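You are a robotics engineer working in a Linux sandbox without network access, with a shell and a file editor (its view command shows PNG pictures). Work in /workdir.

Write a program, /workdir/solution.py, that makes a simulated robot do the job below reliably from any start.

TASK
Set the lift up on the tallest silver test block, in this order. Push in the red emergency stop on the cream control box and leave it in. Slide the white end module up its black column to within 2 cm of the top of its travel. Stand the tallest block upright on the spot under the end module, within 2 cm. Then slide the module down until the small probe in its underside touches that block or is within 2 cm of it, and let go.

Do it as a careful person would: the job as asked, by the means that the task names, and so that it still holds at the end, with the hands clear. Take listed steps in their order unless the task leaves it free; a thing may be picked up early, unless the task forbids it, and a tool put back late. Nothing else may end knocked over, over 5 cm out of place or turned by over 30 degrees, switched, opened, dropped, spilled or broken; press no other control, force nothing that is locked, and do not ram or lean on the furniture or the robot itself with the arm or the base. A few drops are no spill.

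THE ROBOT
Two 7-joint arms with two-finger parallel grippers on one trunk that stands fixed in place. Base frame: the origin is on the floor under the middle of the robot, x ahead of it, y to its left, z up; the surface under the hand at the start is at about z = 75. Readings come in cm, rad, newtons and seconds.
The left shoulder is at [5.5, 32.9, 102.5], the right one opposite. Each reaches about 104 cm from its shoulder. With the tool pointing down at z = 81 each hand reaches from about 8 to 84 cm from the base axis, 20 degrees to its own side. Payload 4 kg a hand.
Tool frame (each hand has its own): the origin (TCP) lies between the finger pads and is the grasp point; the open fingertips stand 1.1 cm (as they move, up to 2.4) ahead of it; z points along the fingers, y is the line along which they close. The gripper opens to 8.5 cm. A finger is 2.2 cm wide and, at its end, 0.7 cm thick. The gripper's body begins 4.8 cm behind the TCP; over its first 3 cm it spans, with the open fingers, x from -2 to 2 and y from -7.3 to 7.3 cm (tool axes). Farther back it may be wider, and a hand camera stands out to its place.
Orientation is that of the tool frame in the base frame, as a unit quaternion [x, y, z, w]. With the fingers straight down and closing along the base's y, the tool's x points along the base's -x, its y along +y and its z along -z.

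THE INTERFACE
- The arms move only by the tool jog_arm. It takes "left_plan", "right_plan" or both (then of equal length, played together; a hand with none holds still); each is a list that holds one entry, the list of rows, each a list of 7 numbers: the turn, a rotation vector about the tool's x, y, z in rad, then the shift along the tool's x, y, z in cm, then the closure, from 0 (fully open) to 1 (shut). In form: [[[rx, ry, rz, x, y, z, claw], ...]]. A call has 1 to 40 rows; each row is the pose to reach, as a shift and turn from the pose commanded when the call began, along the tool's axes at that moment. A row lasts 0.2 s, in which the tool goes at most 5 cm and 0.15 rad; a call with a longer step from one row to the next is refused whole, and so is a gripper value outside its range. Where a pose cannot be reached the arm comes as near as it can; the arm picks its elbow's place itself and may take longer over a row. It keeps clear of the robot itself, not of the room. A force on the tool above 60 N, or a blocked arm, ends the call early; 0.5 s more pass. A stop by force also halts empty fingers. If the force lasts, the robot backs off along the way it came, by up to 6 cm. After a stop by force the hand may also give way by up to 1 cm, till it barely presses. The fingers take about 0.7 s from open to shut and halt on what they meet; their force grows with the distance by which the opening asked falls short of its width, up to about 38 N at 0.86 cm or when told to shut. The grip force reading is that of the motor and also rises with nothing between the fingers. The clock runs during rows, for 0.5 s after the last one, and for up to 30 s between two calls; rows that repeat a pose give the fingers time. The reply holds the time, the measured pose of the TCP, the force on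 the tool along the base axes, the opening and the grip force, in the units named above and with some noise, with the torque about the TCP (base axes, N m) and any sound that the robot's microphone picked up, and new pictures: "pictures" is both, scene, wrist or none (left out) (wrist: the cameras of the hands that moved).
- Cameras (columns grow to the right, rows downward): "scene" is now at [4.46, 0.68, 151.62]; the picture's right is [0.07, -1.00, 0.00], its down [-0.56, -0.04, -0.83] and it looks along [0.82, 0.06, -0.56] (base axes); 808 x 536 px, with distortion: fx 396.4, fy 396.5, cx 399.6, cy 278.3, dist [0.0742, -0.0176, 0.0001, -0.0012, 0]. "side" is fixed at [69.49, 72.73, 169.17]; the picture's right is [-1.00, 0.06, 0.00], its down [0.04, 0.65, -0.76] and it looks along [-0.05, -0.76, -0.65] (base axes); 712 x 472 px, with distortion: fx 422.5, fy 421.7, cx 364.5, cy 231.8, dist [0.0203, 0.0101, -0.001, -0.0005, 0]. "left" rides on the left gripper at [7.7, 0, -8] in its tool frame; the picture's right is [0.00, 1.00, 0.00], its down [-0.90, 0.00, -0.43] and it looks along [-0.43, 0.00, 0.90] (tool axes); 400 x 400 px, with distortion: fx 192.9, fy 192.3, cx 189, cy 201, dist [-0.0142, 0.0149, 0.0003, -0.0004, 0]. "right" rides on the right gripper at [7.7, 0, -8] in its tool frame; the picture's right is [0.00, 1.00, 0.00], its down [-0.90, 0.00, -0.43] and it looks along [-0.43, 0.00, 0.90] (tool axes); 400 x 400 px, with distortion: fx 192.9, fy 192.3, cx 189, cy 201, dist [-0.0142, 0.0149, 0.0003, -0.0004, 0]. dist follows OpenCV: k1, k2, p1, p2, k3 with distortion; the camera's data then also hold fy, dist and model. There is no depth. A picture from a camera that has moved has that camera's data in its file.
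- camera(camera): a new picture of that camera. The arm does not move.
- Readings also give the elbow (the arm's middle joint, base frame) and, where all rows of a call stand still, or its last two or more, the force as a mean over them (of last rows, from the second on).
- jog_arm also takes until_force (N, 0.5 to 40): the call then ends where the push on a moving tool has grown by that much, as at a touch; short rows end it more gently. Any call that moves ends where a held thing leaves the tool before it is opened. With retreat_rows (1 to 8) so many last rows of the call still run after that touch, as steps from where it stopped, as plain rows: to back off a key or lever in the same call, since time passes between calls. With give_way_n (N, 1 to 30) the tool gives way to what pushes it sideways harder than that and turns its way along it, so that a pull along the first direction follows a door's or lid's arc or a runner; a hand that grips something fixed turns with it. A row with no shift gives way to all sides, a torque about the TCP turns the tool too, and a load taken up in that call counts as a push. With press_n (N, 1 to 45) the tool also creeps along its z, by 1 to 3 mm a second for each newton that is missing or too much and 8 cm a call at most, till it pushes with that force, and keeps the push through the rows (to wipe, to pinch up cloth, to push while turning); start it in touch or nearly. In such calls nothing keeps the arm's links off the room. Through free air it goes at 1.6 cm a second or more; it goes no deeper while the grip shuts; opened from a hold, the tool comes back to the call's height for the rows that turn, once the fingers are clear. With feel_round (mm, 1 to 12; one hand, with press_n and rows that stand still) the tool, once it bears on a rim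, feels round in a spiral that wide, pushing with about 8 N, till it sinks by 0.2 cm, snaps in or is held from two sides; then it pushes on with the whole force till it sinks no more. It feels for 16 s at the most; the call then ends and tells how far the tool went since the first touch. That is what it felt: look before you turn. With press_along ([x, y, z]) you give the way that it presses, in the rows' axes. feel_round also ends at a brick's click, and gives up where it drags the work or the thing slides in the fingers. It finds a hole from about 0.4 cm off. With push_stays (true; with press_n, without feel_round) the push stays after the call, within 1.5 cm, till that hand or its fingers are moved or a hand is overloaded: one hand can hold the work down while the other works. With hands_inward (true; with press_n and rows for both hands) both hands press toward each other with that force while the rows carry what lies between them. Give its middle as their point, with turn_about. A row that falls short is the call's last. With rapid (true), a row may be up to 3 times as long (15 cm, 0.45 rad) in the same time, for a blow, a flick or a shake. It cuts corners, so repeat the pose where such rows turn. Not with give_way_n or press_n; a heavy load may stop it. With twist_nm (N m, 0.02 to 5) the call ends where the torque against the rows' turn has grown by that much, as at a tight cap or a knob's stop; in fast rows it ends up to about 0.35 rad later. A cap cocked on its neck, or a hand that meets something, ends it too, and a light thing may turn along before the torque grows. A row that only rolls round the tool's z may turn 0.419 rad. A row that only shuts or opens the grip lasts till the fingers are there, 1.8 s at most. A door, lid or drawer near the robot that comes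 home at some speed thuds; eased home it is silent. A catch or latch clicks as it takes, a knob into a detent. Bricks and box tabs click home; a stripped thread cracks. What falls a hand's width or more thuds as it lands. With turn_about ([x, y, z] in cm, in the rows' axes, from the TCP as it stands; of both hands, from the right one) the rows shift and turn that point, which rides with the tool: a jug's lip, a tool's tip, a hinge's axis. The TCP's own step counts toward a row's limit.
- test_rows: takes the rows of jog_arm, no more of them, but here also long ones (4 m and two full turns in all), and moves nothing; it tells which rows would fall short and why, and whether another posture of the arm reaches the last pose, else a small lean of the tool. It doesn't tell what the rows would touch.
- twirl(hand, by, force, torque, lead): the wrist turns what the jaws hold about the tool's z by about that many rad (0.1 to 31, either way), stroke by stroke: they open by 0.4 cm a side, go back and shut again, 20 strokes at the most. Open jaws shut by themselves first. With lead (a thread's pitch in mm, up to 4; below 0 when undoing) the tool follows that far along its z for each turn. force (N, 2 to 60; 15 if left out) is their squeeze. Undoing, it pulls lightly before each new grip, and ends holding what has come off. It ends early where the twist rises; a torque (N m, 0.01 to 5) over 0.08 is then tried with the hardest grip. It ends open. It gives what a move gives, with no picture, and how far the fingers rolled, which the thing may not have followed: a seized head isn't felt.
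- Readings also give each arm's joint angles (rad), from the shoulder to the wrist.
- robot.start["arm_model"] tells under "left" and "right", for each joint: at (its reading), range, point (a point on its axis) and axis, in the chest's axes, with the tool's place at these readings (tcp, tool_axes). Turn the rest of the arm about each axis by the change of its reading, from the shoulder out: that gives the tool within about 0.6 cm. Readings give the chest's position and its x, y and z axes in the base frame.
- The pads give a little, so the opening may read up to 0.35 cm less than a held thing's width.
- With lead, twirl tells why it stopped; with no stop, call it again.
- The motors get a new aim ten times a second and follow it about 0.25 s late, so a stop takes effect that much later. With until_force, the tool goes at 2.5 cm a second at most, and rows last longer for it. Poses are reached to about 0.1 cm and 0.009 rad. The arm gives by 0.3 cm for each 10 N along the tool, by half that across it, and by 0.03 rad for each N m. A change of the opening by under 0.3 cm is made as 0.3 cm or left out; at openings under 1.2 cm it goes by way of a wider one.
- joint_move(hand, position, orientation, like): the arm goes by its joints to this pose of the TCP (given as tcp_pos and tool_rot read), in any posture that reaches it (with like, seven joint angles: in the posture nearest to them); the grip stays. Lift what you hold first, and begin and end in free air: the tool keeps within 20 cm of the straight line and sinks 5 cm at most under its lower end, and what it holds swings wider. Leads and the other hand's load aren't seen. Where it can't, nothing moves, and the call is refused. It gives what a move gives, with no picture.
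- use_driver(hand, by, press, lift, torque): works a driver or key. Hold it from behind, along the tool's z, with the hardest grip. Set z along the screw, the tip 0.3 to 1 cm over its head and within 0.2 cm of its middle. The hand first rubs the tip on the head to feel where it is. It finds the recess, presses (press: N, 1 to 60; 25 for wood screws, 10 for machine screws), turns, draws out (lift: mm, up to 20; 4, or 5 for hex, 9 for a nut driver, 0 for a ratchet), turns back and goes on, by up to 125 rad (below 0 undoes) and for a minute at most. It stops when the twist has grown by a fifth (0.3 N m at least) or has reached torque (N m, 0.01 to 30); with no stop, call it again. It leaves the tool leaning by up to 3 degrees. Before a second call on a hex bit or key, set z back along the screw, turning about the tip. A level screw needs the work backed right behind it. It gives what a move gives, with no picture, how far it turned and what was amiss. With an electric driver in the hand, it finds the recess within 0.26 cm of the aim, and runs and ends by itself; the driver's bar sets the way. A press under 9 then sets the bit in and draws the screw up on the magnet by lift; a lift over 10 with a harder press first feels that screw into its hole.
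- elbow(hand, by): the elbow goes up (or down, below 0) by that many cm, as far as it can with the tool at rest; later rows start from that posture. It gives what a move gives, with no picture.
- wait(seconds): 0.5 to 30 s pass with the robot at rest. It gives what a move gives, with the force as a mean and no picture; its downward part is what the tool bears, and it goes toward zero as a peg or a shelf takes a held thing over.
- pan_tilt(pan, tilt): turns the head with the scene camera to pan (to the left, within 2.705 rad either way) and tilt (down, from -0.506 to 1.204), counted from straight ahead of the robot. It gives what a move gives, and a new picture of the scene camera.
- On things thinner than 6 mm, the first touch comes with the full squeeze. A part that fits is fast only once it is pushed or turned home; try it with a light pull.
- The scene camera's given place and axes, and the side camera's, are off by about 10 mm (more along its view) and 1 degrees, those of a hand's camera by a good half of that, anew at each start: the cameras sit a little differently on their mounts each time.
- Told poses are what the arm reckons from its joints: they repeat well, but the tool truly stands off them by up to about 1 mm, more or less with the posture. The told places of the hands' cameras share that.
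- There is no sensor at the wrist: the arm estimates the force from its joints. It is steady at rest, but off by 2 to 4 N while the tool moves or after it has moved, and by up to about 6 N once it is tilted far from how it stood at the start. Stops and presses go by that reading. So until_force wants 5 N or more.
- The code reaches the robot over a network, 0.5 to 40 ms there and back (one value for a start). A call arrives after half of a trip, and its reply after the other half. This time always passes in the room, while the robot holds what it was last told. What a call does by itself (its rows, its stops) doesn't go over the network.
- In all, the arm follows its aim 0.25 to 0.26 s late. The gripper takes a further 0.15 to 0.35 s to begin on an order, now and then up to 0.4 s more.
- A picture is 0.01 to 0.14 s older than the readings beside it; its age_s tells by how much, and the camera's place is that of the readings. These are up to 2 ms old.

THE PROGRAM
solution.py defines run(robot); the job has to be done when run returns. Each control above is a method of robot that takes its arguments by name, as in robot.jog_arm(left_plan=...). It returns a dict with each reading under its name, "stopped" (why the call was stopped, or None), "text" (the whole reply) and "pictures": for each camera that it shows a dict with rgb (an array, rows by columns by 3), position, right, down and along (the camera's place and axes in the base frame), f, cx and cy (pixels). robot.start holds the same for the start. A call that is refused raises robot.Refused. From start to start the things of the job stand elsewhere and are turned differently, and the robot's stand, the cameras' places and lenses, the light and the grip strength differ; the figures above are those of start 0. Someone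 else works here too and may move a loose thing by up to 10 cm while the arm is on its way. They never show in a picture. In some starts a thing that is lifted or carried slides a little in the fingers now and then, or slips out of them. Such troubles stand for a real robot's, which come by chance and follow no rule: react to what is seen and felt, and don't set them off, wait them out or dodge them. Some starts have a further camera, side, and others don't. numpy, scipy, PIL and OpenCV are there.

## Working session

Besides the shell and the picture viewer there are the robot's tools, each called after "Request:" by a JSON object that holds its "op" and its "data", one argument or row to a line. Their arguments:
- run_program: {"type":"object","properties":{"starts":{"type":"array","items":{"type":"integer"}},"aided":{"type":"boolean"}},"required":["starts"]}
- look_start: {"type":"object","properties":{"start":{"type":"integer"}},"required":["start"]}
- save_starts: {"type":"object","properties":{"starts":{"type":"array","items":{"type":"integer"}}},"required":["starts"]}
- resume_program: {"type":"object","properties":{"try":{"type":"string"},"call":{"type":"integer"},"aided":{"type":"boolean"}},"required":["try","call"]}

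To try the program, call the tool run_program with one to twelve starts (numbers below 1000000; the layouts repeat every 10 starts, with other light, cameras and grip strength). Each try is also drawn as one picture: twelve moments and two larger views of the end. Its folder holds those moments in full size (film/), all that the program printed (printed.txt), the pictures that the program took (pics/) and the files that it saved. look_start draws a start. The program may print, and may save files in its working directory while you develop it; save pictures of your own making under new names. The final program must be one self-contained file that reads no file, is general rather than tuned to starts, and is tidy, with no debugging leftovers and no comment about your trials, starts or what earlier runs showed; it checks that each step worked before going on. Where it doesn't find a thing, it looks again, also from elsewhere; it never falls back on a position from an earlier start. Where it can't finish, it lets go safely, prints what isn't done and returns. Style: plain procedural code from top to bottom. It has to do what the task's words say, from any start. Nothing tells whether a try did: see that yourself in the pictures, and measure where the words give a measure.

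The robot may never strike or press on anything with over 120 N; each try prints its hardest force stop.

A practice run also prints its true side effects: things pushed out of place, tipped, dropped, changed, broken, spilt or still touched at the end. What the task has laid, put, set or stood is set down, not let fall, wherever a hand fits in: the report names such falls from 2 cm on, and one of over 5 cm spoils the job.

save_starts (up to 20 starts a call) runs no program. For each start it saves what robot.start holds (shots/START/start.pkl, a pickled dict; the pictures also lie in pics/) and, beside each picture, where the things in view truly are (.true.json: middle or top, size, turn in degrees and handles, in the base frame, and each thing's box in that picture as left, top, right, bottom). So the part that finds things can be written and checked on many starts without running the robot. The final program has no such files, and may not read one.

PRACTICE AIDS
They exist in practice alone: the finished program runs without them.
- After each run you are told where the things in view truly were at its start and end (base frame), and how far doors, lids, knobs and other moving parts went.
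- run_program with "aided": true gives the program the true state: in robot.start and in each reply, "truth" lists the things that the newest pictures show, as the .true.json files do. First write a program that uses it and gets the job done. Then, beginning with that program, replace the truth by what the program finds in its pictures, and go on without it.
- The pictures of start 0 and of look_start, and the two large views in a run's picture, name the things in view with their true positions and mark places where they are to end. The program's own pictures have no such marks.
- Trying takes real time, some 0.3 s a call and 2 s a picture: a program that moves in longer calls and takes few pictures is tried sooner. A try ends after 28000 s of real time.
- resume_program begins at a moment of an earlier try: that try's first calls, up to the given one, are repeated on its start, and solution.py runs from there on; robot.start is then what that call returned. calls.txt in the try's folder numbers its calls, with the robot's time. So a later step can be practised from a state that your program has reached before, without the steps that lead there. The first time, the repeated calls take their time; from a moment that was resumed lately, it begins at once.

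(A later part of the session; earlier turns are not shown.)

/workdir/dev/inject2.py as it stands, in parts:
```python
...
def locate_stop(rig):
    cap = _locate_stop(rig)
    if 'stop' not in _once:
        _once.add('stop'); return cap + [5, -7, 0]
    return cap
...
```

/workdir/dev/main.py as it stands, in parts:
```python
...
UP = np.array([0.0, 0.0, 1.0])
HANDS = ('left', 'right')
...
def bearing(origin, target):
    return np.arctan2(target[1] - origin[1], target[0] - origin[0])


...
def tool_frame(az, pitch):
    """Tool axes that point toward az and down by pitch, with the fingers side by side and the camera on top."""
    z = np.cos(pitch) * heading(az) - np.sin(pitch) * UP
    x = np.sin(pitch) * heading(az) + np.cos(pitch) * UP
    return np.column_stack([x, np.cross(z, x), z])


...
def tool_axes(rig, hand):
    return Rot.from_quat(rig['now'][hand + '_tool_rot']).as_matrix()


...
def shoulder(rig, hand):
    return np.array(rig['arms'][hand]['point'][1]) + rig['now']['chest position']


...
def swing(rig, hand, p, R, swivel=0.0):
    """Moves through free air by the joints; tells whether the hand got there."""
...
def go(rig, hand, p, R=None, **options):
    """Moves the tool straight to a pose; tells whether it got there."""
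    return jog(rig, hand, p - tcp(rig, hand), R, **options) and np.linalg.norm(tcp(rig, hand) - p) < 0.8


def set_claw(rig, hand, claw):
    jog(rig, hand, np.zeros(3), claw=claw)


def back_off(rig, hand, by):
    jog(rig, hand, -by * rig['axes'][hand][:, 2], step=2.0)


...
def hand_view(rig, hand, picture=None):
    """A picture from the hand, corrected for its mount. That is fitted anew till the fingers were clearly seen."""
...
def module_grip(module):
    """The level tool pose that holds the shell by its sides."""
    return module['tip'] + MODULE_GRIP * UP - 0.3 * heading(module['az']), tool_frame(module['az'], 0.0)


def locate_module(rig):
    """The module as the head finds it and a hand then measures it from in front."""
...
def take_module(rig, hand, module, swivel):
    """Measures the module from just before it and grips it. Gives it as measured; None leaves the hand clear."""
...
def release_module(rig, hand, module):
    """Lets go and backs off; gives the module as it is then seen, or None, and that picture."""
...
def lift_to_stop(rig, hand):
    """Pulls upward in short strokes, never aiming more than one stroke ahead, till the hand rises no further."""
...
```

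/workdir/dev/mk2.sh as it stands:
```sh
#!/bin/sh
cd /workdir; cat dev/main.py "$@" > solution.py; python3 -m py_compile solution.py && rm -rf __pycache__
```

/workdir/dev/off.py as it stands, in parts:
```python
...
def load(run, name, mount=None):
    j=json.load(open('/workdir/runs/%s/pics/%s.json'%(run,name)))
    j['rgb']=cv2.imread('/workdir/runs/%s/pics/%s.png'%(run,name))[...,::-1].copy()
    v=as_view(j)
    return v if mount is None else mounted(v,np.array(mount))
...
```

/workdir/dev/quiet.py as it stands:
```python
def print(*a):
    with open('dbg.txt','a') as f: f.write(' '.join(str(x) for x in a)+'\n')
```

Request:
{"op": "resume_program", "data": {
  "try": "018_start107",
  "call": 13,
  "aided": true
}}

```text
start 107: the program ran to its end; ended at 41 s after 0 calls; force stops 0; side effects: stop button is still touched; picture: runs/020_start107/film.png
truly, at the start (base frame, cm): emergency stop middle [70.1, 30.3, 81.5], slid to 0.0 (shut 0.0, open 0.7); end module middle [111.2, -8.1, 95.1], slid to 2.0 (shut 0.0, open 28.0); tall test block middle [64.2, -5.2, 80.5], turned -72.0 degrees; spot under the end module top [94.8, -6.5, 75.0], turned -90.0 degrees; network plug tab middle [33.4, -35.9, 77.0], turned to -0.0 degrees (shut 0.0, open 14.0); network plug middle [33.4, -35.8, 76.2], turned -174.0 degrees; laptop lid middle [36.5, -55.9, 78.5], turned to -0.0 degrees (shut -1.0, open 135.0); short test block middle [55.0, 50.0, 78.7], turned -93.0 degrees; speed dial middle [64.2, 29.7, 80.4], turned to 70.0 degrees (shut 0.0, open 70.0); down button middle [63.8, 37.3, 79.8], slid to -0.0 (shut 0.0, open 0.3); probe button middle [64.1, 34.0, 79.8], slid to -0.0 (shut 0.0, open 0.3); laptop middle [36.9, -55.8, 76.8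], turned -84.0 degrees; usb stick middle [51.4, 18.3, 75.4], turned -20.0 degrees; power switch middle [64.2, 41.8, 79.8], turned to 20.0 degrees (shut 0.0, open 20.0); up button middle [66.6, 37.6, 79.8], slid to -0.0 (shut 0.0, open 0.3); cycle button middle [67.0, 34.3, 79.8], slid to -0.0 (shut 0.0, open 0.3)
truly, at the end (base frame, cm): emergency stop middle [70.1, 30.3, 80.8], slid to 0.7 (shut 0.0, open 0.7); end module middle [111.2, -8.1, 95.1], slid to 2.0 (shut 0.0, open 28.0); tall test block middle [64.2, -5.2, 80.5], turned -72.0 degrees; spot under the end module top [94.8, -6.5, 75.0], turned -90.0 degrees; cycle button middle [67.0, 34.3, 79.8], slid to -0.0 (shut 0.0, open 0.3); speed dial middle [64.2, 29.7, 80.4], turned to 70.0 degrees (shut 0.0, open 70.0); probe button middle [64.1, 34.0, 79.8], slid to -0.0 (shut 0.0, open 0.3); up button middle [66.6, 37.6, 79.8], slid to -0.0 (shut 0.0, open 0.3); jog box middle [67.8, 36.1, 77.3], turned -84.0 degrees; down button middle [63.8, 37.3, 79.8], slid to -0.0 (shut 0.0, open 0.3); power switch middle [64.2, 41.8, 79.8], turned to 20.0 degrees (shut 0.0, open 20.0); middle test block middle [63.0, 51.5, 79.5], turned -88.0 degrees; usb stick middle [51.4, 18.3, 75.4], turned -20.0 degrees; short test block middle [55.0, 50.0, 78.7], turned -93.0 degrees; screw dish middle [88.0, 54.0, 77.1], turned -90.0 degrees; plastic cover shell middle [105.4, 24.2, 77.3], turned -90.0 degrees
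truly, parts that move: emergency stop slides from 0 (shut) to 7 (open) mm: 0 at the start, 0 to 7 on the way, 7 at the end; end module slides from 0 (shut) to 280 (open) mm: 20 at the start, 20 to 20 on the way, 20 at the end; network plug tab turns from 0 (shut) to 14 (open) degrees: -0 at the start, -0 to -0 on the way, -0 at the end; laptop lid turns from -1 (shut) to 135 (open) degrees: -0 at the start, -0 to -0 on the way, -0 at the end; speed dial turns from 0 (shut) to 70 (open) degrees: 70 at the start, 70 to 70 on the way, 70 at the end; down button slides from 0 (shut) to 3 (open) mm: -0 at the start, -0 to -0 on the way, -0 at the end; probe button slides from 0 (shut) to 3 (open) mm: -0 at the start, -0 to -0 on the way, -0 at the end; power switch turns from 0 (shut) to 20 (open) degrees: 20 at the start, 20 to 20 on the way, 20 at the end
t: 41.1
left_tcp_pos: [70.25, 30.31, 84.37]
left_tool_rot: [1.0, -0.019, 0.001, 0.001]
left_ft_force: [-1.6, -0.4, 4.3]
left_ft_torque: [0.13, -0.17, 0.18]
left_gripper_width: 0.0
left_grip_force: 18.7
left_joint angles: [0.038, 0.972, 0.0, 0.951, 0.0, 1.216, -0.002]
left_elbow: [40.79, 32.2, 126.19]
right_tcp_pos: [44.94, -51.99, 114.02]
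right_tool_rot: [0.946, 0.126, 0.297, -0.042]
right_ft_force: [-1.2, 0.7, -2.5]
right_ft_torque: [-0.36, -0.37, 0.12]
right_gripper_width: 8.53
right_grip_force: 0.0
right_joint angles: [-0.506, 0.023, 0.333, 1.716, -0.597, 1.176, 1.272]
right_elbow: [6.7, -34.08, 144.5]
left joints allow a turn about the tool's z of: [3.491, -3.491]
chest position: [-0.01,
```

```bash
cd /workdir; cat > solution.py <<'E'
def run(robot):
    s = robot.start
    print(s['t'], s['stopped'], s.get('heard'), s['right_tcp_pos'], s['right_ft_force'], s['right_gripper_width'])
E
```

```text
(no output)
```

Request:
{"op": "resume_program", "data": {
  "try": "018_start107",
  "call": 38,
  "aided": true
}}

```text
start 107: the program ran to its end; ended at 86 s after 0 calls; force stops 0; side effects: end module is still touched; picture: runs/021_start107/film.png
truly, at the start (base frame, cm): emergency stop middle [70.1, 30.3, 81.5], slid to 0.0 (shut 0.0, open 0.7); end module middle [111.2, -8.1, 95.1], slid to 2.0 (shut 0.0, open 28.0); tall test block middle [64.2, -5.2, 80.5], turned -72.0 degrees; spot under the end module top [94.8, -6.5, 75.0], turned -90.0 degrees; network plug tab middle [33.4, -35.9, 77.0], turned to -0.0 degrees (shut 0.0, open 14.0); network plug middle [33.4, -35.8, 76.2], turned -174.0 degrees; laptop lid middle [36.5, -55.9, 78.5], turned to -0.0 degrees (shut -1.0, open 135.0); short test block middle [55.0, 50.0, 78.7], turned -93.0 degrees; speed dial middle [64.2, 29.7, 80.4], turned to 70.0 degrees (shut 0.0, open 70.0); down button middle [63.8, 37.3, 79.8], slid to -0.0 (shut 0.0, open 0.3); probe button middle [64.1, 34.0, 79.8], slid to -0.0 (shut 0.0, open 0.3); laptop middle [36.9, -55.8, 76.8], turned -84.0 degrees; usb stick middle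 [51.4, 18.3, 75.4], turned -20.0 degrees; power switch middle [64.2, 41.8, 79.8], turned to 20.0 degrees (shut 0.0, open 20.0); up button middle [66.6, 37.6, 79.8], slid to -0.0 (shut 0.0, open 0.3); cycle button middle [67.0, 34.3, 79.8], slid to -0.0 (shut 0.0, open 0.3)
truly, at the end (base frame, cm): emergency stop middle [70.1, 30.3, 80.8], slid to 0.7 (shut 0.0, open 0.7); end module middle [111.2, -8.1, 121.1], slid to 28.0 (shut 0.0, open 28.0); tall test block middle [64.2, -5.2, 80.5], turned -72.0 degrees; spot under the end module top [94.8, -6.5, 75.0], turned -90.0 degrees; carriage lock knob middle [124.8, -12.1, 124.1], turned to 0.0 degrees (shut 0.0, open 90.0); short test block middle [55.0, 50.0, 78.7], turned -93.0 degrees; middle test block middle [63.0, 51.5, 79.5], turned -88.0 degrees; power switch middle [64.2, 41.8, 79.8], turned to 20.0 degrees (shut 0.0, open 20.0); down button middle [63.8, 37.3, 79.8], slid to -0.0 (shut 0.0, open 0.3); up button middle [66.6, 37.6, 79.8], slid to -0.0 (shut 0.0, open 0.3); probe button middle [64.1, 34.0, 79.8], slid to -0.0 (shut 0.0, open 0.3); cycle button middle [67.0, 34.3, 79.8], slid to -0.0 (shut 0.0, open 0.3); speed dial middle [64.2, 29.7, 80.4], turned to 70.0 degrees (shut 0.0, open 70.0)
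truly, parts that move: emergency stop slides from 0 (shut) to 7 (open) mm: 0 at the start, 0 to 7 on the way, 7 at the end; end module slides from 0 (shut) to 280 (open) mm: 20 at the start, 20 to 280 on the way, 280 at the end; network plug tab turns from 0 (shut) to 14 (open) degrees: -0 at the start, -0 to -0 on the way, -0 at the end; laptop lid turns from -1 (shut) to 135 (open) degrees: -0 at the start, -0 to -0 on the way, -0 at the end; speed dial turns from 0 (shut) to 70 (open) degrees: 70 at the start, 70 to 70 on the way, 70 at the end; down button slides from 0 (shut) to 3 (open) mm: -0 at the start, -0 to -0 on the way, -0 at the end; probe button slides from 0 (shut) to 3 (open) mm: -0 at the start, -0 to -0 on the way, -0 at the end; power switch turns from 0 (shut) to 20 (open) degrees: 20 at the start, 20 to 20 on the way, 20 at the end
85.9 stopped in row 3 (right hand): the arm was blocked (hand on something outside); the commanded pose is now the measured one None [94.92, -6.58, 123.44] [-2.2, 3.0, -6.8] 6.97
```

Request:
{"op": "resume_program", "data": {
  "try": "018_start107",
  "call": 86,
  "aided": true
}}

```text
start 107: the program ran to its end; ended at 185 s after 0 calls; force stops 0; side effects: end module is still touched; picture: runs/022_start107/film.png
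truly, at the start (base frame, cm): emergency stop middle [70.1, 30.3, 81.5], slid to 0.0 (shut 0.0, open 0.7); end module middle [111.2, -8.1, 95.1], slid to 2.0 (shut 0.0, open 28.0); tall test block middle [64.2, -5.2, 80.5], turned -72.0 degrees; spot under the end module top [94.8, -6.5, 75.0], turned -90.0 degrees; network plug tab middle [33.4, -35.9, 77.0], turned to -0.0 degrees (shut 0.0, open 14.0); network plug middle [33.4, -35.8, 76.2], turned -174.0 degrees; laptop lid middle [36.5, -55.9, 78.5], turned to -0.0 degrees (shut -1.0, open 135.0); short test block middle [55.0, 50.0, 78.7], turned -93.0 degrees; speed dial middle [64.2, 29.7, 80.4], turned to 70.0 degrees (shut 0.0, open 70.0); down button middle [63.8, 37.3, 79.8], slid to -0.0 (shut 0.0, open 0.3); probe button middle [64.1, 34.0, 79.8], slid to -0.0 (shut 0.0, open 0.3); laptop middle [36.9, -55.8, 76.8], turned -84.0 degrees; usb stick middle [51.4, 18.3, 75.4], turned -20.0 degrees; power switch middle [64.2, 41.8, 79.8], turned to 20.0 degrees (shut 0.0, open 20.0); up button middle [66.6, 37.6, 79.8], slid to -0.0 (shut 0.0, open 0.3); cycle button middle [67.0, 34.3, 79.8], slid to -0.0 (shut 0.0, open 0.3)
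truly, at the end (base frame, cm): emergency stop middle [70.1, 30.3, 80.8], slid to 0.7 (shut 0.0, open 0.7); end module middle [111.2, -8.1, 98.1], slid to 5.06 (shut 0.0, open 28.0); tall test block middle [95.0, -6.6, 80.5], turned -73.0 degrees; spot under the end module top [94.8, -6.5, 75.0], turned -90.0 degrees; carriage lock knob middle [124.8, -12.1, 101.2], turned to 0.0 degrees (shut 0.0, open 90.0); small screwdriver middle [103.0, -28.7, 75.7], turned -172.0 degrees; short test block middle [55.0, 50.0, 78.7], turned -93.0 degrees; plastic cover shell middle [105.4, 24.2, 77.3], turned -90.0 degrees; middle test block middle [63.0, 51.5, 79.5], turned -88.0 degrees; power switch middle [64.2, 41.8, 79.8], turned to 20.0 degrees (shut 0.0, open 20.0); wiring harness middle [101.8, -39.6, 75.5]; down button middle [63.8, 37.3, 79.8], slid to -0.0 (shut 0.0, open 0.3); network cable middle [109.9, -32.3, 70.1]; curved trim cover middle [122.4, 15.7, 77.1], turned -117.0 degrees; up button middle [66.6, 37.6, 79.8], slid to -0.0 (shut 0.0, open 0.3); probe button middle [64.1, 34.0, 79.8], slid to -0.0 (shut 0.0, open 0.3)
truly, parts that move: emergency stop slides from 0 (shut) to 7 (open) mm: 0 at the start, 0 to 7 on the way, 7 at the end; end module slides from 0 (shut) to 280 (open) mm: 20 at the start, 20 to 280 on the way, 50.6 at the end; network plug tab turns from 0 (shut) to 14 (open) degrees: -0 at the start, -0 to -0 on the way, -0 at the end; laptop lid turns from -1 (shut) to 135 (open) degrees: -0 at the start, -0 to -0 on the way, -0 at the end; speed dial turns from 0 (shut) to 70 (open) degrees: 70 at the start, 70 to 70 on the way, 70 at the end; down button slides from 0 (shut) to 3 (open) mm: -0 at the start, -0 to -0 on the way, -0 at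 the end; probe button slides from 0 (shut) to 3 (open) mm: -0 at the start, -0 to -0 on the way, -0 at the end; power switch turns from 0 (shut) to 20 (open) degrees: 20 at the start, 20 to 20 on the way, 20 at the end
184.5 None None [94.49, -6.37, 99.48] [2.5, 4.5, 7.1] 7.24
```

View /workdir/runs/018_start107/film.png

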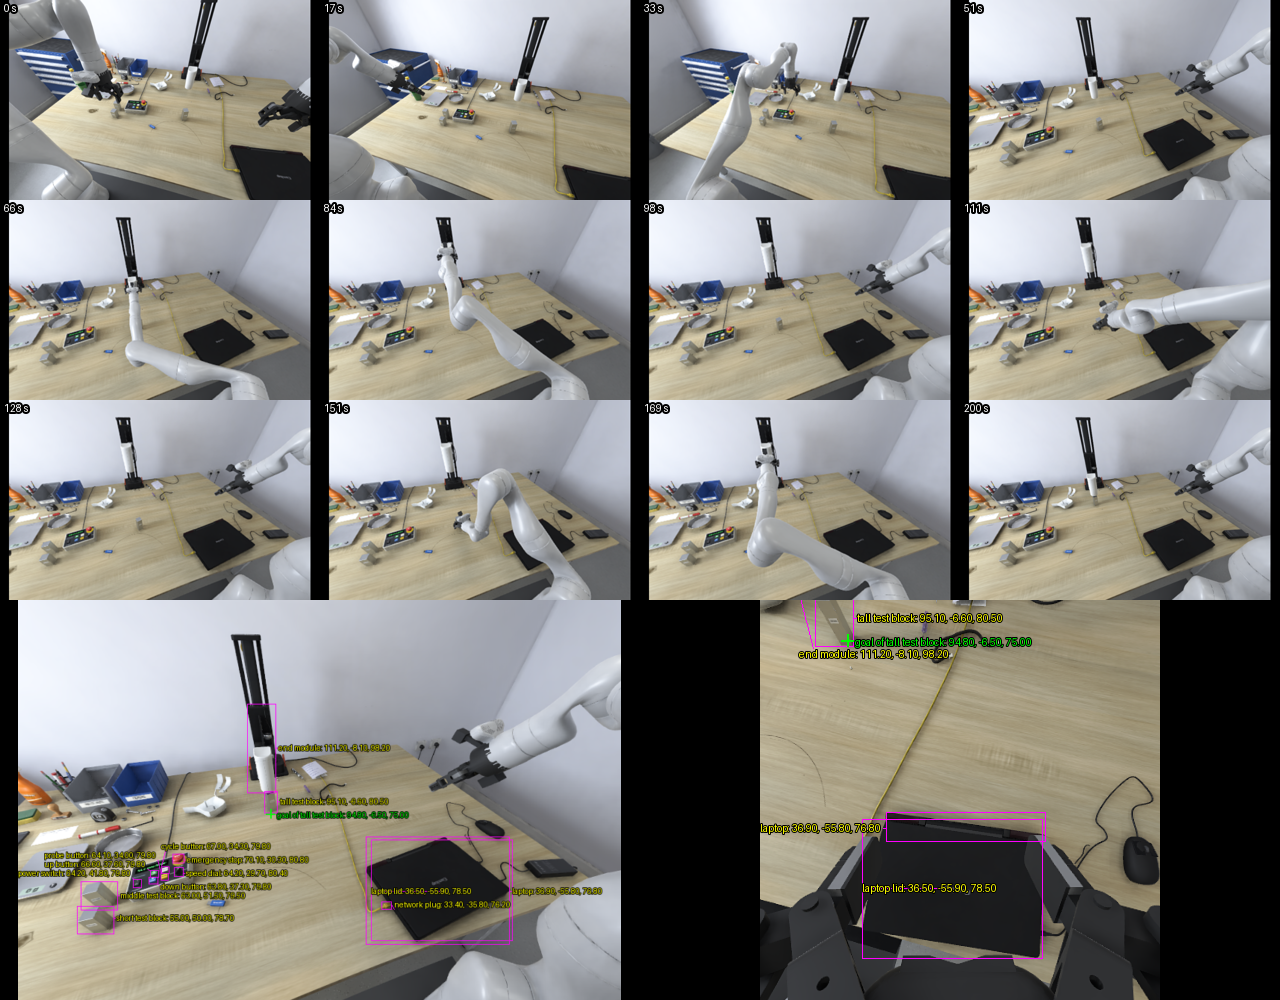

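```bash
cd /workdir; cat > dev/hard.py <<'E'


_jog0 = jog
_tag = ['']
_count = {}
def jog(rig, hand, *a, **k):
    r = _jog0(rig, hand, *a, **k)
    s = rig['now']['stopped']
    if s:
        key = (_tag[0], s.split('): ')[-1][:60])
        _count[key] = _count.get(key, 0) + 1
        with open('dbg.txt', 'a') as f: f.write('%s %s %s %s\n' % (_tag[0], rig['now'][hand + '_tcp_pos'], rig['now'][hand + '_ft_force'], s))
    return r
def run(robot):
    rig = {'robot': robot, 'now': robot.start, 'arms': robot.start['arm_model'], 'claw': {}, 'axes': {}, 'mount': {}}
    for hand in HANDS:
        rig['claw'][hand] = 0.0
        rig['axes'][hand] = tool_axes(rig, hand)
        rig['mount'][hand] = dict(shift=np.zeros(3), roll=0.0, score=1.2)
        hand_view(rig, hand, robot.start['pictures'].get(hand))
    chance = np.random.default_rng(1)
    cap = locate_stop(rig); hand = 'left'
    swing(rig, hand, cap + 18 * UP, tool_frame(bearing(shoulder(rig, hand), cap), np.pi / 2))
    set_claw(rig, hand, 1.0)
    _tag[0] = 'cap'
    for _ in range(20):
        go(rig, hand, cap + (4 + chance.uniform(0, .3)) * UP, step=2.0)
        jog(rig, hand, -4 * UP, step=0.25, until_force=25)
    back_off(rig, hand, 15); set_claw(rig, hand, 0.0)
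    hand = 'right'
    _tag[0] = 'take'
    module = take_module(rig, hand, locate_module(rig), 1.55)
    for _ in range(25):
        _tag[0] = 'lift'
        lift_to_stop(rig, hand)
        _tag[0] = 'open'
        set_claw(rig, hand, 0.0)
        grip, R = module_grip(module)
        go(rig, hand, np.r_[grip[:2], 122.9])
        _tag[0] = 'close'
        set_claw(rig, hand, 1.0)
        _tag[0] = 'down'
        jog(rig, hand, -chance.uniform(4, 8) * UP, step=0.8, until_force=35)
    release_module(rig, hand, module)
    for k, v in _count.items(): print(k, v)
E
dev/mk2.sh dev/hard.py
```

```text
(no output)
```

Request:
{"op": "run_program", "data": {
  "starts": [107],
  "aided": true
}}

```text
start 107: the program ran to its end; ended at 489 s after 275 calls; force stops 0; side effects: none; picture: runs/023_start107/film.png
truly, at the start (base frame, cm): emergency stop middle [70.1, 30.3, 81.5], slid to 0.0 (shut 0.0, open 0.7); end module middle [111.2, -8.1, 95.1], slid to 2.0 (shut 0.0, open 28.0); tall test block middle [64.2, -5.2, 80.5], turned -72.0 degrees; spot under the end module top [94.8, -6.5, 75.0], turned -90.0 degrees; network plug tab middle [33.4, -35.9, 77.0], turned to -0.0 degrees (shut 0.0, open 14.0); network plug middle [33.4, -35.8, 76.2], turned -174.0 degrees; laptop lid middle [36.5, -55.9, 78.5], turned to -0.0 degrees (shut -1.0, open 135.0); short test block middle [55.0, 50.0, 78.7], turned -93.0 degrees; speed dial middle [64.2, 29.7, 80.4], turned to 70.0 degrees (shut 0.0, open 70.0); down button middle [63.8, 37.3, 79.8], slid to -0.0 (shut 0.0, open 0.3); probe button middle [64.1, 34.0, 79.8], slid to -0.0 (shut 0.0, open 0.3); laptop middle [36.9, -55.8, 76.8], turned -84.0 degrees; usb stick middle [51.4, 18.3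, 75.4], turned -20.0 degrees; power switch middle [64.2, 41.8, 79.8], turned to 20.0 degrees (shut 0.0, open 20.0); up button middle [66.6, 37.6, 79.8], slid to -0.0 (shut 0.0, open 0.3); cycle button middle [67.0, 34.3, 79.8], slid to -0.0 (shut 0.0, open 0.3)
truly, at the end (base frame, cm): emergency stop middle [70.2, 30.3, 80.8], slid to 0.7 (shut 0.0, open 0.7); end module middle [111.2, -8.1, 114.5], slid to 21.44 (shut 0.0, open 28.0); tall test block middle [64.2, -5.2, 80.5], turned -72.0 degrees; spot under the end module top [94.8, -6.5, 75.0], turned -90.0 degrees; short test block middle [55.0, 50.0, 78.7], turned -93.0 degrees; middle test block middle [63.0, 51.5, 79.5], turned -88.0 degrees; power switch middle [64.2, 41.8, 79.8], turned to 20.0 degrees (shut 0.0, open 20.0); down button middle [63.8, 37.2, 79.8], slid to -0.0 (shut 0.0, open 0.3); up button middle [66.7, 37.6, 79.8], slid to -0.0 (shut 0.0, open 0.3); probe button middle [64.1, 34.0, 79.8], slid to -0.0 (shut 0.0, open 0.3); cycle button middle [67.0, 34.3, 79.8], slid to -0.0 (shut 0.0, open 0.3); speed dial middle [64.3, 29.7, 80.4], turned to 70.0 degrees (shut 0.0, open 70.0)
truly, parts that move: emergency stop slides from 0 (shut) to 7 (open) mm: 0 at the start, 0 to 7 on the way, 7 at the end; end module slides from 0 (shut) to 280 (open) mm: 20 at the start, 20 to 280 on the way, 214.4 at the end; network plug tab turns from 0 (shut) to 14 (open) degrees: -0 at the start, -0 to -0 on the way, -0 at the end; laptop lid turns from -1 (shut) to 135 (open) degrees: -0 at the start, -0 to -0 on the way, -0 at the end; speed dial turns from 0 (shut) to 70 (open) degrees: 70 at the start, 70 to 70 on the way, 70 at the end; down button slides from 0 (shut) to 3 (open) mm: -0 at the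 start, -0 to -0 on the way, -0 at the end; probe button slides from 0 (shut) to 3 (open) mm: -0 at the start, -0 to -0 on the way, -0 at the end; power switch turns from 0 (shut) to 20 (open) degrees: 20 at the start, 20 to 20 on the way, 20 at the end
('cap', 'the force on the tool changed by as much as was asked; the c') 20
```

```bash
cd /workdir; python3 - <<'E'
import json,glob,numpy as np
prev=None
for f in sorted(glob.glob('runs/018_start107/pics/*.json')):
    if 'true' in f: continue
    d=json.load(open(f)); p=np.array(d['position'])
    print(f.split('/')[-1], p.round(1), np.round(d['along'],2), '' if prev is None else round(np.linalg.norm(p-prev),1)); prev=p
E
for s in 100 101 102 103 104 105 106 107 108 109; do awk -v s=$s 'BEGIN{printf "%s: ", s} {d=$2-p; p=$2; if ($4=="jog_arm") printf "%.1f ", d; else if ($4=="joint_move") printf "S ";} END{print ""}' runs/018_start$s/calls.txt; done
```

```text
000_left.json [ 29.7  33.5 120.9] [ 0.43 -0.   -0.9 ] 
000_right.json [ 29.6 -33.5 120.9] [ 0.43 -0.   -0.9 ] 67.0
000_scene.json [  3.5   2.  150. ] [ 0.71  0.15 -0.69] 52.8
000_side.json [ 87.3 -82.3 208.5] [-0.16  0.62 -0.77] 132.4
005_scene.json [  3.7   2.9 150.8] [ 0.74  0.23 -0.63] 132.5
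008_left.json [ 52.7  39.3 111.6] [ 0.37 -0.01 -0.93] 72.6
010_left.json [ 52.2  23.4 111.5] [ 0.37 -0.01 -0.93] 15.9
015_left.json [78.1 30.  97.1] [-0.43  0.01 -0.9 ] 30.3
020_left.json [78. 30. 97.] [-0.43  0.01 -0.9 ] 0.1
025_scene.json [  3.7  -2.9 150.8] [ 0.74 -0.23 -0.63] 97.4
028_right.json [ 67.9  -4.3 112.3] [ 0.9  -0.1  -0.43] 74.9
030_right.json [ 76.7  -4.8 104.4] [ 0.9  -0.09 -0.43] 11.8
052_right.json [ 76.9  -5.  134.1] [ 0.89 -0.08 -0.44] 29.7
057_scene.json [  3.7   2.9 150.8] [ 0.74  0.23 -0.63] 75.5
058_scene.json [  3.7  -2.9 150.8] [ 0.74 -0.23 -0.63] 5.7
061_right.json [ 45.8  -6.9 114. ] [ 0.34  0.14 -0.93] 56.1
063_right.json [ 52.2 -21.5 114. ] [ 0.34  0.15 -0.93] 16.0
067_left.json [ 43.1  53.4 114.1] [ 0.35  0.11 -0.93] 75.5
069_left.json [ 48.3  38.3 113.9] [ 0.35  0.11 -0.93] 16.0
072_left.json [ 43.1  48.7 117.9] [ 0.15  0.03 -0.99] 12.2
074_left.json [ 46.4  33.  117.9] [ 0.15  0.03 -0.99] 16.1
078_right.json [ 49.3  -9.5 108.9] [ 0.54  0.16 -0.83] 43.5
081_right.json [55.4 -8.1 95.8] [ 0.53  0.18 -0.83] 14.6
085_right.json [61.2 -6.2 92.7] [ 0.53  0.17 -0.83] 6.9
089_right.json [71.4 -6.5 94.2] [ 0.54  0.17 -0.83] 10.3
091_right.json [81.6 -7.1 94.2] [ 0.54  0.16 -0.83] 10.2
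093_right.json [92.  -7.4 94.2] [ 0.54  0.16 -0.83] 10.4
098_right.json [85.2 -9.5 96.4] [ 0.55  0.16 -0.82] 7.4
102_right.json [ 76.6  -4.7 130.4] [ 0.9  -0.09 -0.43] 35.5
111_right.json [ 76.6  -4.7 106.4] [ 0.9  -0.09 -0.43] 24.1
114_right.json [ 66.6  -3.8 106.7] [ 0.81 -0.08 -0.58] 10.0
100: S S S 4.1 S 1.7 1.7 1.8 3.3 1.2 1.7 1.5 S S S 1.0 3.3 1.8 1.5 1.5 1.5 1.6 1.5 1.5 2.0 1.5 1.7 1.5 1.1 2.0 1.9 1.5 S S 1.8 S S 2.1 S 1.5 0.8 3.6 2.2 1.4 2.5 3.3 2.8 2.5 1.5 1.8 S 1.3 3.5 1.6 9.8 1.1 2.0 1.5 1.5 S S 
101: S S S 3.9 S 1.9 1.7 1.7 3.5 1.2 1.7 1.5 S S S 1.0 3.5 1.8 1.5 1.5 1.5 1.6 1.7 1.5 1.8 1.5 1.5 1.5 2.4 1.7 1.6 S S 3.0 S S 1.7 S S 1.6 0.8 3.6 1.8 1.4 2.1 2.3 2.0 2.6 2.1 1.4 1.6 S 1.4 3.3 1.9 9.8 0.9 1.2 1.5 1.6 S S 
102: S S S 4.9 S 1.7 1.7 1.7 3.5 1.1 1.9 1.5 S S S 1.0 3.5 1.7 1.5 1.5 1.5 1.6 1.5 2.0 1.5 1.6 1.5 1.5 0.9 2.6 1.7 1.7 S S 1.8 S 1.7 S S 1.6 0.9 3.5 2.2 1.4 2.1 2.2 2.2 2.2 2.6 2.2 1.5 1.8 S 1.3 3.6 1.7 9.8 1.2 2.3 1.8 1.5 S S 
103: S S S 3.0 S 2.6 1.8 1.6 3.8 1.1 1.7 1.5 S S S 1.0 3.5 1.9 1.5 1.5 1.5 1.5 1.5 1.5 1.5 1.5 1.5 1.5 0.9 2.4 1.7 1.6 S S 1.9 S S 1.7 S S 1.6 0.8 3.6 1.5 1.4 2.5 3.3 2.8 3.3 1.5 1.8 S 1.1 3.6 1.5 9.9 0.9 2.4 1.5 1.7 S S 
104: S S S 7.6 S 1.5 1.7 1.8 3.5 1.1 1.7 1.7 S S S 1.0 3.5 1.8 1.5 1.6 1.5 1.5 1.5 1.5 2.1 1.5 1.5 1.5 1.4 0.7 2.5 1.5 1.7 S S 1.7 S S 1.7 S S 1.7 S 1.7 S S 1.6 0.9 3.5 1.5 1.4 2.5 2.7 2.6 2.6 2.3 1.4 1.8 S 1.2 3.5 1.7 9.8 1.1 1.6 1.5 1.5 S S 
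105: S S S 5.3 S 1.5 1.7 1.8 3.6 1.1 1.8 1.5 S S S 1.2 3.3 1.8 1.6 1.5 1.5 1.5 1.5 1.6 1.5 1.5 1.5 1.5 0.8 1.9 1.7 1.5 S S 1.7 S 2.7 S S 1.7 0.8 3.5 1.6 1.4 2.1 2.2 2.2 2.6 2.2 1.5 1.7 S 1.2 3.3 1.8 9.8 1.1 2.0 1.6 1.5 S S 
106: S S S 5.4 S 1.7 1.8 1.7 3.4 1.2 1.7 1.5 S S S 1.0 3.3 2.0 1.5 1.5 1.5 1.5 1.5 1.5 2.1 1.5 1.5 1.5 1.1 2.0 1.5 1.5 S S 1.8 S S 2.9 S 1.6 0.8 3.5 1.5 1.4 2.1 2.2 2.3 2.6 2.1 1.3 1.7 S 1.2 3.3 1.8 9.9 1.1 1.5 1.5 1.5 S S 
107: S S S 2.6 S 1.5 1.7 1.7 3.6 1.2 1.7 1.5 S S S 1.0 3.7 1.6 1.5 1.5 1.6 1.5 1.6 1.5 1.5 1.5 1.5 1.4 1.5 1.1 1.9 1.7 1.5 S S 3.2 S S 2.1 S 1.7 S S 1.7 0.8 3.5 2.2 1.5 1.9 2.0 2.1 2.5 1.7 1.6 1.8 S 1.1 3.3 1.9 9.8 1.2 1.5 1.6 1.6 S S 
108: S S S 5.2 S 1.7 1.7 1.7 3.6 1.2 1.7 1.6 S S S 1.0 3.5 1.7 1.5 1.5 1.6 1.5 1.5 1.6 2.5 1.5 1.6 1.5 1.3 2.4 1.6 1.5 S S 1.7 S 1.8 S S 1.7 0.8 3.6 1.9 1.4 2.2 2.2 2.2 2.2 2.6 2.2 1.3 1.9 S 1.4 3.3 1.6 9.9 1.1 1.7 1.8 1.6 S S 
109: S S S 5.2 S 1.8 1.7 0.7 1.7 3.5 1.1 1.7 1.6 S S S 1.0 3.3 1.8 1.5 1.5 1.5 1.6 1.5 1.5 1.5 1.5 1.5 1.5 1.4 2.3 1.9 1.7 S S 3.4 S S 1.7 S S 1.6 0.8 3.5 2.0 1.4 2.1 2.2 2.4 2.6 2.5 1.5 1.8 S 1.2 4.1 1.6 9.8 1.1 2.7 1.5 1.5 S S 
```

```bash
cd /workdir; grep -v "^square_tops\|held fit" runs/019_start107/dbg.txt | sed -n '/^raise_module/,/^place_block/p' | sed 's/q\[[^]]*\]//' | cut -c1-175
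```

```text
raise_module( ) -> {tip=[94.87, -6.59, 109.69] az=-0.10 score=1.54}
    swing( right [45.0, -52.0, 114.0] R(az15,p55) ) -> True | t99.1 [45.0, -51.97, 113.97] F[-0.4, 1.6, -2.3] w8.53   
    swing( left [38.44, 52.18, 106.94] R(az19,p56) ) -> True | t105.9 [38.39, 52.16, 106.95] F[-0.4, -1.0, -1.0] w8.53   
    jog( left [5.23, -15.11, -0.01] None ) -> True | t107.7 [43.7, 37.12, 106.93] F[-0.1, -0.9, -0.5] w8.53   
fit_block({top=[63.0, 51.4, 84.5] yaw=0.00 score=3.71} <arr> ) -> {top=[63.28, 51.48, 84.0] yaw=0.02 score=2.03}
fit_block({top=[54.6, 50.2, 84.5] yaw=0.00 score=3.22} <arr> ) -> {top=[55.31, 49.98, 82.39] yaw=-0.04 score=1.99}
fit_block({top=[65.0, 36.6, 84.5] yaw=0.26 score=2.32} <arr> ) -> {top=[67.57, 34.36, 80.3] yaw=0.21 score=0.76}
fit_block({top=[58.6, 48.2, 84.5] yaw=0.00 score=1.82} <arr> ) -> {top=[60.19, 47.86, 82.19] yaw=0.06 score=0.37}
    swing( left [45.0, 52.0, 114.0] R(az-15,p55) ) -> True | t112.8 [44.99, 52.05, 113.96] F[-0.4, -1.2, -0.2] w8.53   
    swing( right [46.42, -6.7, 102.9] R(az24,p43) ) -> True | t121.5 [46.44, -6.69, 102.89] F[-1.0, 1.2, -2.0] w8.53   
    jog( right [6.39, -14.67, 0.01] None ) -> True | t124.6 [52.83, -21.32, 102.93] F[-3.8, 2.0, -1.9] w8.53   
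fit_block({top=[65.0, -5.0, 84.5] yaw=0.26 score=3.50} <arr> ) -> {top=[63.86, -5.27, 86.06] yaw=0.29 score=1.88}
fit_block({top=[61.0, -5.8, 84.5] yaw=0.52 score=1.48} <arr> ) -> {top=[63.31, -5.71, 81.23] yaw=0.42 score=0.53}
fit_block({top=[59.4, -8.2, 84.5] yaw=1.05 score=0.77} <arr> ) -> {top=[62.81, -8.66, 78.6] yaw=1.40 score=0.24}
fit_block({top=[58.6, -5.0, 84.5] yaw=0.79 score=0.58} <arr> ) -> {top=[59.09, -5.14, 83.77] yaw=1.11 score=-0.16}
    swing( right [45.0, -52.0, 114.0] R(az15,p55) ) -> True | t128.8 [45.02, -52.03, 114.02] F[-1.3, 2.0, -2.9] w8.53   
    swing( left [68.25, 55.58, 102.9] R(az13,p43) ) -> True | t132.2 [68.25, 55.58, 102.88] F[-2.0, -2.2, -0.5] w8.53   
    jog( left [3.67, -15.57, 0.02] None ) -> True | t134.2 [71.89, 39.99, 102.94] F[-1.5, -1.8, -2.0] w8.53   
fit_block({top=[101.0, 65.0, 84.5] yaw=1.31 score=2.59} <arr> ) -> {top=[108.11, 66.83, 78.44] yaw=1.64 score=0.89}
fit_block({top=[103.0, 66.6, 84.5] yaw=0.00 score=2.37} <arr> ) -> {top=[110.04, 68.82, 78.38] yaw=0.21 score=1.21}
fit_block({top=[89.4, 55.4, 84.5] yaw=1.05 score=2.08} <arr> ) -> {top=[90.75, 53.92, 82.99] yaw=1.01 score=0.51}
fit_block({top=[104.2, 60.6, 84.5] yaw=1.31 score=1.97} <arr> ) -> {top=[110.75, 61.44, 80.02] yaw=0.92 score=1.13}
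    swing( left [72.53, 51.51, 102.9] R(az9,p43) ) -> True | t136.8 [72.53, 51.53, 102.85] F[-1.9, -3.5, -2.3] w8.53   
    jog( left [2.55, -15.81, 0.05] None ) -> True | t138.7 [75.07, 35.66, 102.95] F[-1.8, -2.8, -0.3] w8.53   
fit_block({top=[105.8, 59.8, 84.5] yaw=0.79 score=2.63} <arr> ) -> {top=[111.41, 61.79, 79.98] yaw=0.57 score=1.26}
fit_block({top=[90.2, 54.6, 84.5] yaw=1.05 score=1.94} <arr> ) -> {top=[91.28, 53.95, 82.9] yaw=0.95 score=0.50}
fit_block({top=[105.0, 49.0, 84.5] yaw=0.00 score=1.88} <arr> ) -> {top=[111.27, 48.62, 79.32] yaw=-0.12 score=0.67}
fit_block({top=[98.6, 33.0, 84.5] yaw=0.26 score=1.75} <arr> ) -> {top=[105.84, 28.38, 77.22] yaw=-0.26 score=0.65}
locate_tallest( [94.87, -6.59, 109.69] ) -> {top=[63.86, -5.27, 86.06] yaw=0.29 score=1.88}
    swing( left [45.0, 52.0, 114.0] R(az-15,p55) ) -> True | t142.9 [45.02, 52.04, 114.08] F[0.1, -0.4, -0.8] w8.53   
    swing( right [52.36, -8.71, 98.26] R(az17,p30) 0.40 ) -> False | t142.9 [45.02, -52.0, 114.01] F[-2.1, 1.4, -2.5] w8.53   
    swing( right [67.3, -16.77, 98.26] R(az107,p30) 0.40 ) -> True | t156.2 [67.29, -16.76, 98.28] F[-4.3, 2.3, 1.7] w8.53   
fit_block({top=[64.06, -5.07, 86.06] yaw=0.26 score=4.17} <arr> ) -> {top=[63.98, -4.64, 85.18] yaw=0.31 score=2.32}
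fit_block({top=[65.26, -8.67, 86.06] yaw=0.26 score=1.36} <arr> ) -> {top=[64.67, -7.67, 84.17] yaw=0.14 score=0.57}
fit_block({top=[67.26, 9.33, 86.06] yaw=0.79 score=0.92} <arr> ) -> {top=[67.09, 12.77, 82.93] yaw=0.48 score=0.04}
fit_block({top=[70.06, 9.33, 86.06] yaw=1.31 score=0.64} <arr> ) -> {top=[69.83, 10.26, 85.34] yaw=1.21 score=-0.09}
    jog( right [-1.35, 5.93, -13.15] R(az108,p30) ) -> True | t157.9 [65.95, -10.82, 85.09] F[-3.5, -0.2, 2.1] w8.53   
fit_block({top=[64.06, -5.07, 86.06] yaw=0.52 score=3.86} <arr> ) -> {top=[64.05, -4.95, 85.7] yaw=0.31 score=2.17}
fit_block({top=[66.06, 7.33, 86.06] yaw=1.05 score=2.47} <arr> ) -> {top=[66.33, 4.01, 87.62] yaw=0.96 score=0.74}
fit_block({top=[68.86, 8.13, 86.06] yaw=1.05 score=2.21} <arr> ) -> {top=[68.6, 8.81, 85.85] yaw=1.35 score=0.73}
fit_block({top=[62.86, 9.33, 86.06] yaw=0.52 score=1.34} <arr> ) -> {top=[61.72, 17.45, 82.91] yaw=0.87 score=0.46}
    jog( right [0.11, -0.3, 0.56] R(az108,p30) ) -> True | t158.8 [66.07, -11.2, 85.69] F[-3.8, 1.4, 0.9] w8.53   
    jog( right [-2.02, 6.25, -3.79] None {step=1.00 until_force=12}) -> True | t162.3 [64.02, -4.89, 81.88] F[-4.1, -1.1, 1.8] w8.53   
    jog( right [0.0, 0.0, 0.0] {claw=1.00}) -> True | t164.3 [64.04, -4.9, 81.85] F[-3.5, -1.0, 1.8] w3.75   
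take_block( right {top=[63.86, -5.27, 86.06] yaw=0.29 score=1.88} ) -> [{top=[64.05, -4.95, 85.7] yaw=0.31 score=2.17} True]
held_top( right ) -> [64.05, -5.12, 85.74]
    jog( right [0.0, 0.0, 1.6] {step=0.50}) -> True | t165.7 [64.06, -4.89, 83.44] F[-3.8, 0.8, -3.5] w3.75   
    jog( right [10.27, -0.49, 0.0] R(az78,p30) {step=1.50}) -> True | t167.8 [74.23, -5.38, 83.4] F[-5.1, 0.9, -3.9] w3.75   
held_top( right ) -> [74.15, -5.61, 87.34]
    jog( right [10.36, -0.49, 0.0] R(az47,p30) {step=1.50}) -> True | t169.9 [84.67, -5.86, 83.4] F[-3.6, 1.4, -4.8] w3.75   
held_top( right ) -> [84.38, -6.03, 87.44]
    jog( right [10.49, -0.55, 0.0] R(az17,p30) {step=1.50}) -> True | t172.3 [95.16, -6.42, 83.48] F[-2.6, 2.6, -6.5] w3.75   
held_top( right ) -> [94.8, -6.46, 87.5]
    jog( right [-0.0, -0.0, -2.06] {step=0.20 until_force=10}) -> True | t175.1 [95.15, -6.39, 81.84] F[-1.8, 1.1, -0.1] w3.75   
    jog( right [0.0, 0.0, 0.0] {claw=0.00}) -> True | t177.4 [95.17, -6.38, 81.8] F[-1.6, 1.3, -2.8] w8.53   
    jog( right [-6.64, -1.97, 4.0] {step=2.00}) -> True | t178.7 [88.45, -8.4, 85.45] F[-0.1, 1.0, -2.9] w8.53   
carry_block( right {top=[64.05, -4.95, 85.7] yaw=0.31 score=2.17} [94.87, -6.59, 109.69] ) -> {top=[94.8, -6.46, 85.7] yaw=0.29 score=2.17}
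fit_block({top=[95.0, -6.26, 85.7] yaw=0.26 score=3.92} <arr> ) -> {top=[94.82, -6.47, 85.88] yaw=0.28 score=1.92}
fit_block({top=[107.8, 4.14, 85.7] yaw=0.26 score=2.00} <arr> ) -> {top=[116.13, 9.13, 82.25] yaw=0.44 score=1.08}
fit_block({top=[95.8, 8.14, 85.7] yaw=1.05 score=1.98} <arr> ) -> {top=[94.95, 6.72, 86.36] yaw=1.06 score=0.57}
fit_block({top=[103.8, 3.74, 85.7] yaw=1.31 score=1.83} <arr> ) -> {top=[104.95, 4.35, 85.03] yaw=1.16 score=0.70}
    jog( right [-5.75, -1.71, 13.0] ) -> True | t180.6 [82.71, -10.14, 98.51] F[-1.6, 1.6, -1.8] w8.53   
place_block( {tip=[94.87, -6.59, 109.69] az=-0.10 score=1.54} ) -> {top=[94.82, -6.47, 85.88] yaw=0.28 score=1.92}
```

```bash
cd /workdir; grep -H "swing.*-> False" runs/0[01]*/dbg.txt | cut -c1-250; grep -n "swing( right" runs/019_start107/dbg.txt | cut -c1-200 | sed -n 6,10p; sed -n 1,40p dev/off.py; ls shots | head -30
```

```text
runs/009_start20/dbg.txt:    swing( left [48.69, 38.74, 100.4] R(az-3,p43) 0.00 ) -> False | t20.9 [44.97, 51.99, 114.03] F[0.5, 1.1, -0.2] w8.53 q[-0.87, 0.03, -0.04, 1.7, -0.58, 1.17, 1.26]  
runs/010_start20/dbg.txt:    swing( left [48.69, 38.74, 100.4] R(az-3,p43) ) -> False | t20.9 [44.97, 51.99, 114.03] F[0.5, 1.1, -0.2] w8.53 q[-0.87, 0.03, -0.04, 1.7, -0.58, 1.17, 1.26]  
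runs/011_start27/dbg.txt:    swing( right [52.58, -8.93, 98.2] R(az18,p30) 0.40 ) -> False | t131.6 [53.32, -21.77, 102.91] F[-1.3, 0.0, 1.4] w8.51 q[-0.97, 0.22, -1.2, 2.19, 0.27, 0.07, -0.01]  
runs/014_start25/dbg.txt:    swing( left [75.19, 23.43, 100.18] R(az-8,p90) ) -> False | t31.8 [51.86, 22.9, 100.5] F[-0.7, -1.6, 1.4] w8.53 q[1.56, 0.17, 1.36, 2.33, -0.33, -0.04, 0.1]  
runs/016_start25/dbg.txt:    swing( left [75.17, 23.42, 100.17] R(az-8,p90) ) -> False | t31.9 [51.71, 22.87, 100.48] F[-0.4, -0.2, 1.9] w8.53 q[1.58, 0.17, 1.38, 2.34, -0.33, -0.03, 0.09]  
runs/017_start25/dbg.txt:    swing( left [75.18, 23.42, 100.19] R(az-8,p90) ) -> False | t31.9 [51.71, 22.9, 100.43] F[-1.2, 0.1, 1.9] w8.53 q[1.57, 0.17, 1.36, 2.34, -0.46, -0.04, 0.22]  
runs/019_start107/dbg.txt:    swing( right [52.36, -8.71, 98.26] R(az17,p30) 0.40 ) -> False | t142.9 [45.02, -52.0, 114.01] F[-2.1, 1.4, -2.5] w8.53 q[-1.03, 0.04, -0.21, 1.7, -0.57, 1.16, 1.25]  
71:    swing( right [45.0, -52.0, 114.0] R(az15,p55) ) -> True | t128.8 [45.02, -52.03, 114.02] F[-1.3, 2.0, -2.9] w8.53 q[-1.03, 0.04, -0.21, 1.7, -0.57, 1.16, 1.25]  
88:    swing( right [52.36, -8.71, 98.26] R(az17,p30) 0.40 ) -> False | t142.9 [45.02, -52.0, 114.01] F[-2.1, 1.4, -2.5] w8.53 q[-1.03, 0.04, -0.21, 1.7, -0.57, 1.16, 1.25]  
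89:    swing( right [67.3, -16.77, 98.26] R(az107,p30) 0.40 ) -> True | t156.2 [67.29, -16.76, 98.28] F[-4.3, 2.3, 1.7] w8.53 q[-0.09, 1.16, 0.19, 0.59, 2.02, -1.89, -1.16]  
128:    swing( right [84.62, -5.6, 122.79] R(az-6,p0) 1.30 ) -> True | t183.8 [84.6, -5.63, 122.84] F[1.0, 2.5, -2.9] w8.53 q[1.13, 1.03, 1.38, 1.27, 0.26, 0.01, -1.26]  
141:    swing( right [72.92, -4.35, 97.88] R(az-6,p10) 1.30 ) -> True | t209.4 [72.92, -4.35, 97.88] F[-0.2, 2.0, -3.3] w8.53 q[1.4, 1.3, 1.3, 1.76, -0.37, -0.22, -0.92]  
import numpy as np, cv2, json, pickle, time, sys
from scipy.spatial.transform import Rotation as Rot
from scipy.optimize import least_squares
D=np.radians
RUNS=['runs/007_start0']+['runs/008_start%d'%k for k in range(1,10)]
def logs(r): return pickle.load(open('/workdir/'+r+'/log.pkl','rb'))
def pick(L,tag,cam=None): return [e for e in L if e['tag']==tag and cam in (None,e['cam'])]
def draw(view,ends,box=None,s=4,col=(255,0,255),half=None):
    ends=np.asarray(ends).reshape(-1,2,2)
    if box is None:
        c=(ends.reshape(-1,2).min(0)+ends.reshape(-1,2).max(0))/2; h=half or 40
        box=(int(c[0]-h),int(c[1]-h),int(c[0]+h),int(c[1]+h))
    x0,y0,x1,y1=box
    im=cv2.warpAffine(view['rgb'],np.array([[s,0,-s*x0],[0,s,-s*y0]],float),(int((x1-x0)*s),int((y1-y0)*s)),flags=cv2.INTER_CUBIC)
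    for a,b in ends: cv2.line(im,tuple(((a-[x0,y0])*s*16).astype(int)),tuple(((b-[x0,y0])*s*16).astype(int)),col,1,cv2.LINE_AA,4)
    return im
def sheet(ims,cols,out='/workdir/v/a.png',labels=None):
    h=max(i.shape[0] for i in ims); w=max(i.shape[1] for i in ims)
    M=np.zeros((h*((len(ims)+cols-1)//cols),w*cols,3),np.uint8)
    for k,i in enumerate(ims):
        i=i.copy()
        if labels: cv2.putText(i,labels[k],(2,12),0,0.42,(255,255,0),1)
        M[h*(k//cols):h*(k//cols)+i.shape[0],w*(k%cols):w*(k%cols)+i.shape[1]]=i
    cv2.imwrite(out,M[...,::-1])
def data():
    M=pickle.load(open('/workdir/dev/mounts1.pkl','rb')); out={}
    for r in RUNS:
        L=logs(r)
        for e in L:
            e['v']=as_view(e['pic'])
            if e['cam']!='scene': e['v']=mounted(e['v'],M[r,e['cam']])
        out[r]=L
    return out
def blocks_truth(T): return {n.split()[0]:np.array([*b['centre'][:2],b['foot_top_z'][1]]) for n,b in T.items() if n.endswith('test block')}
np.set_printoptions(suppress=True,linewidth=170,precision=2)
def load(run, name, mount=None):
    j=json.load(open('/workdir/runs/%s/pics/%s.json'%(run,name)))
    j['rgb']=cv2.imread('/workdir/runs/%s/pics/%s.png'%(run,name))[...,::-1].copy()
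    v=as_view(j)
    return v if mount is None else mounted(v,np.array(mount))
0
1
10
11
12
13
14
15
16
17
18
19
2
3
4
5
6
7
8
9
```

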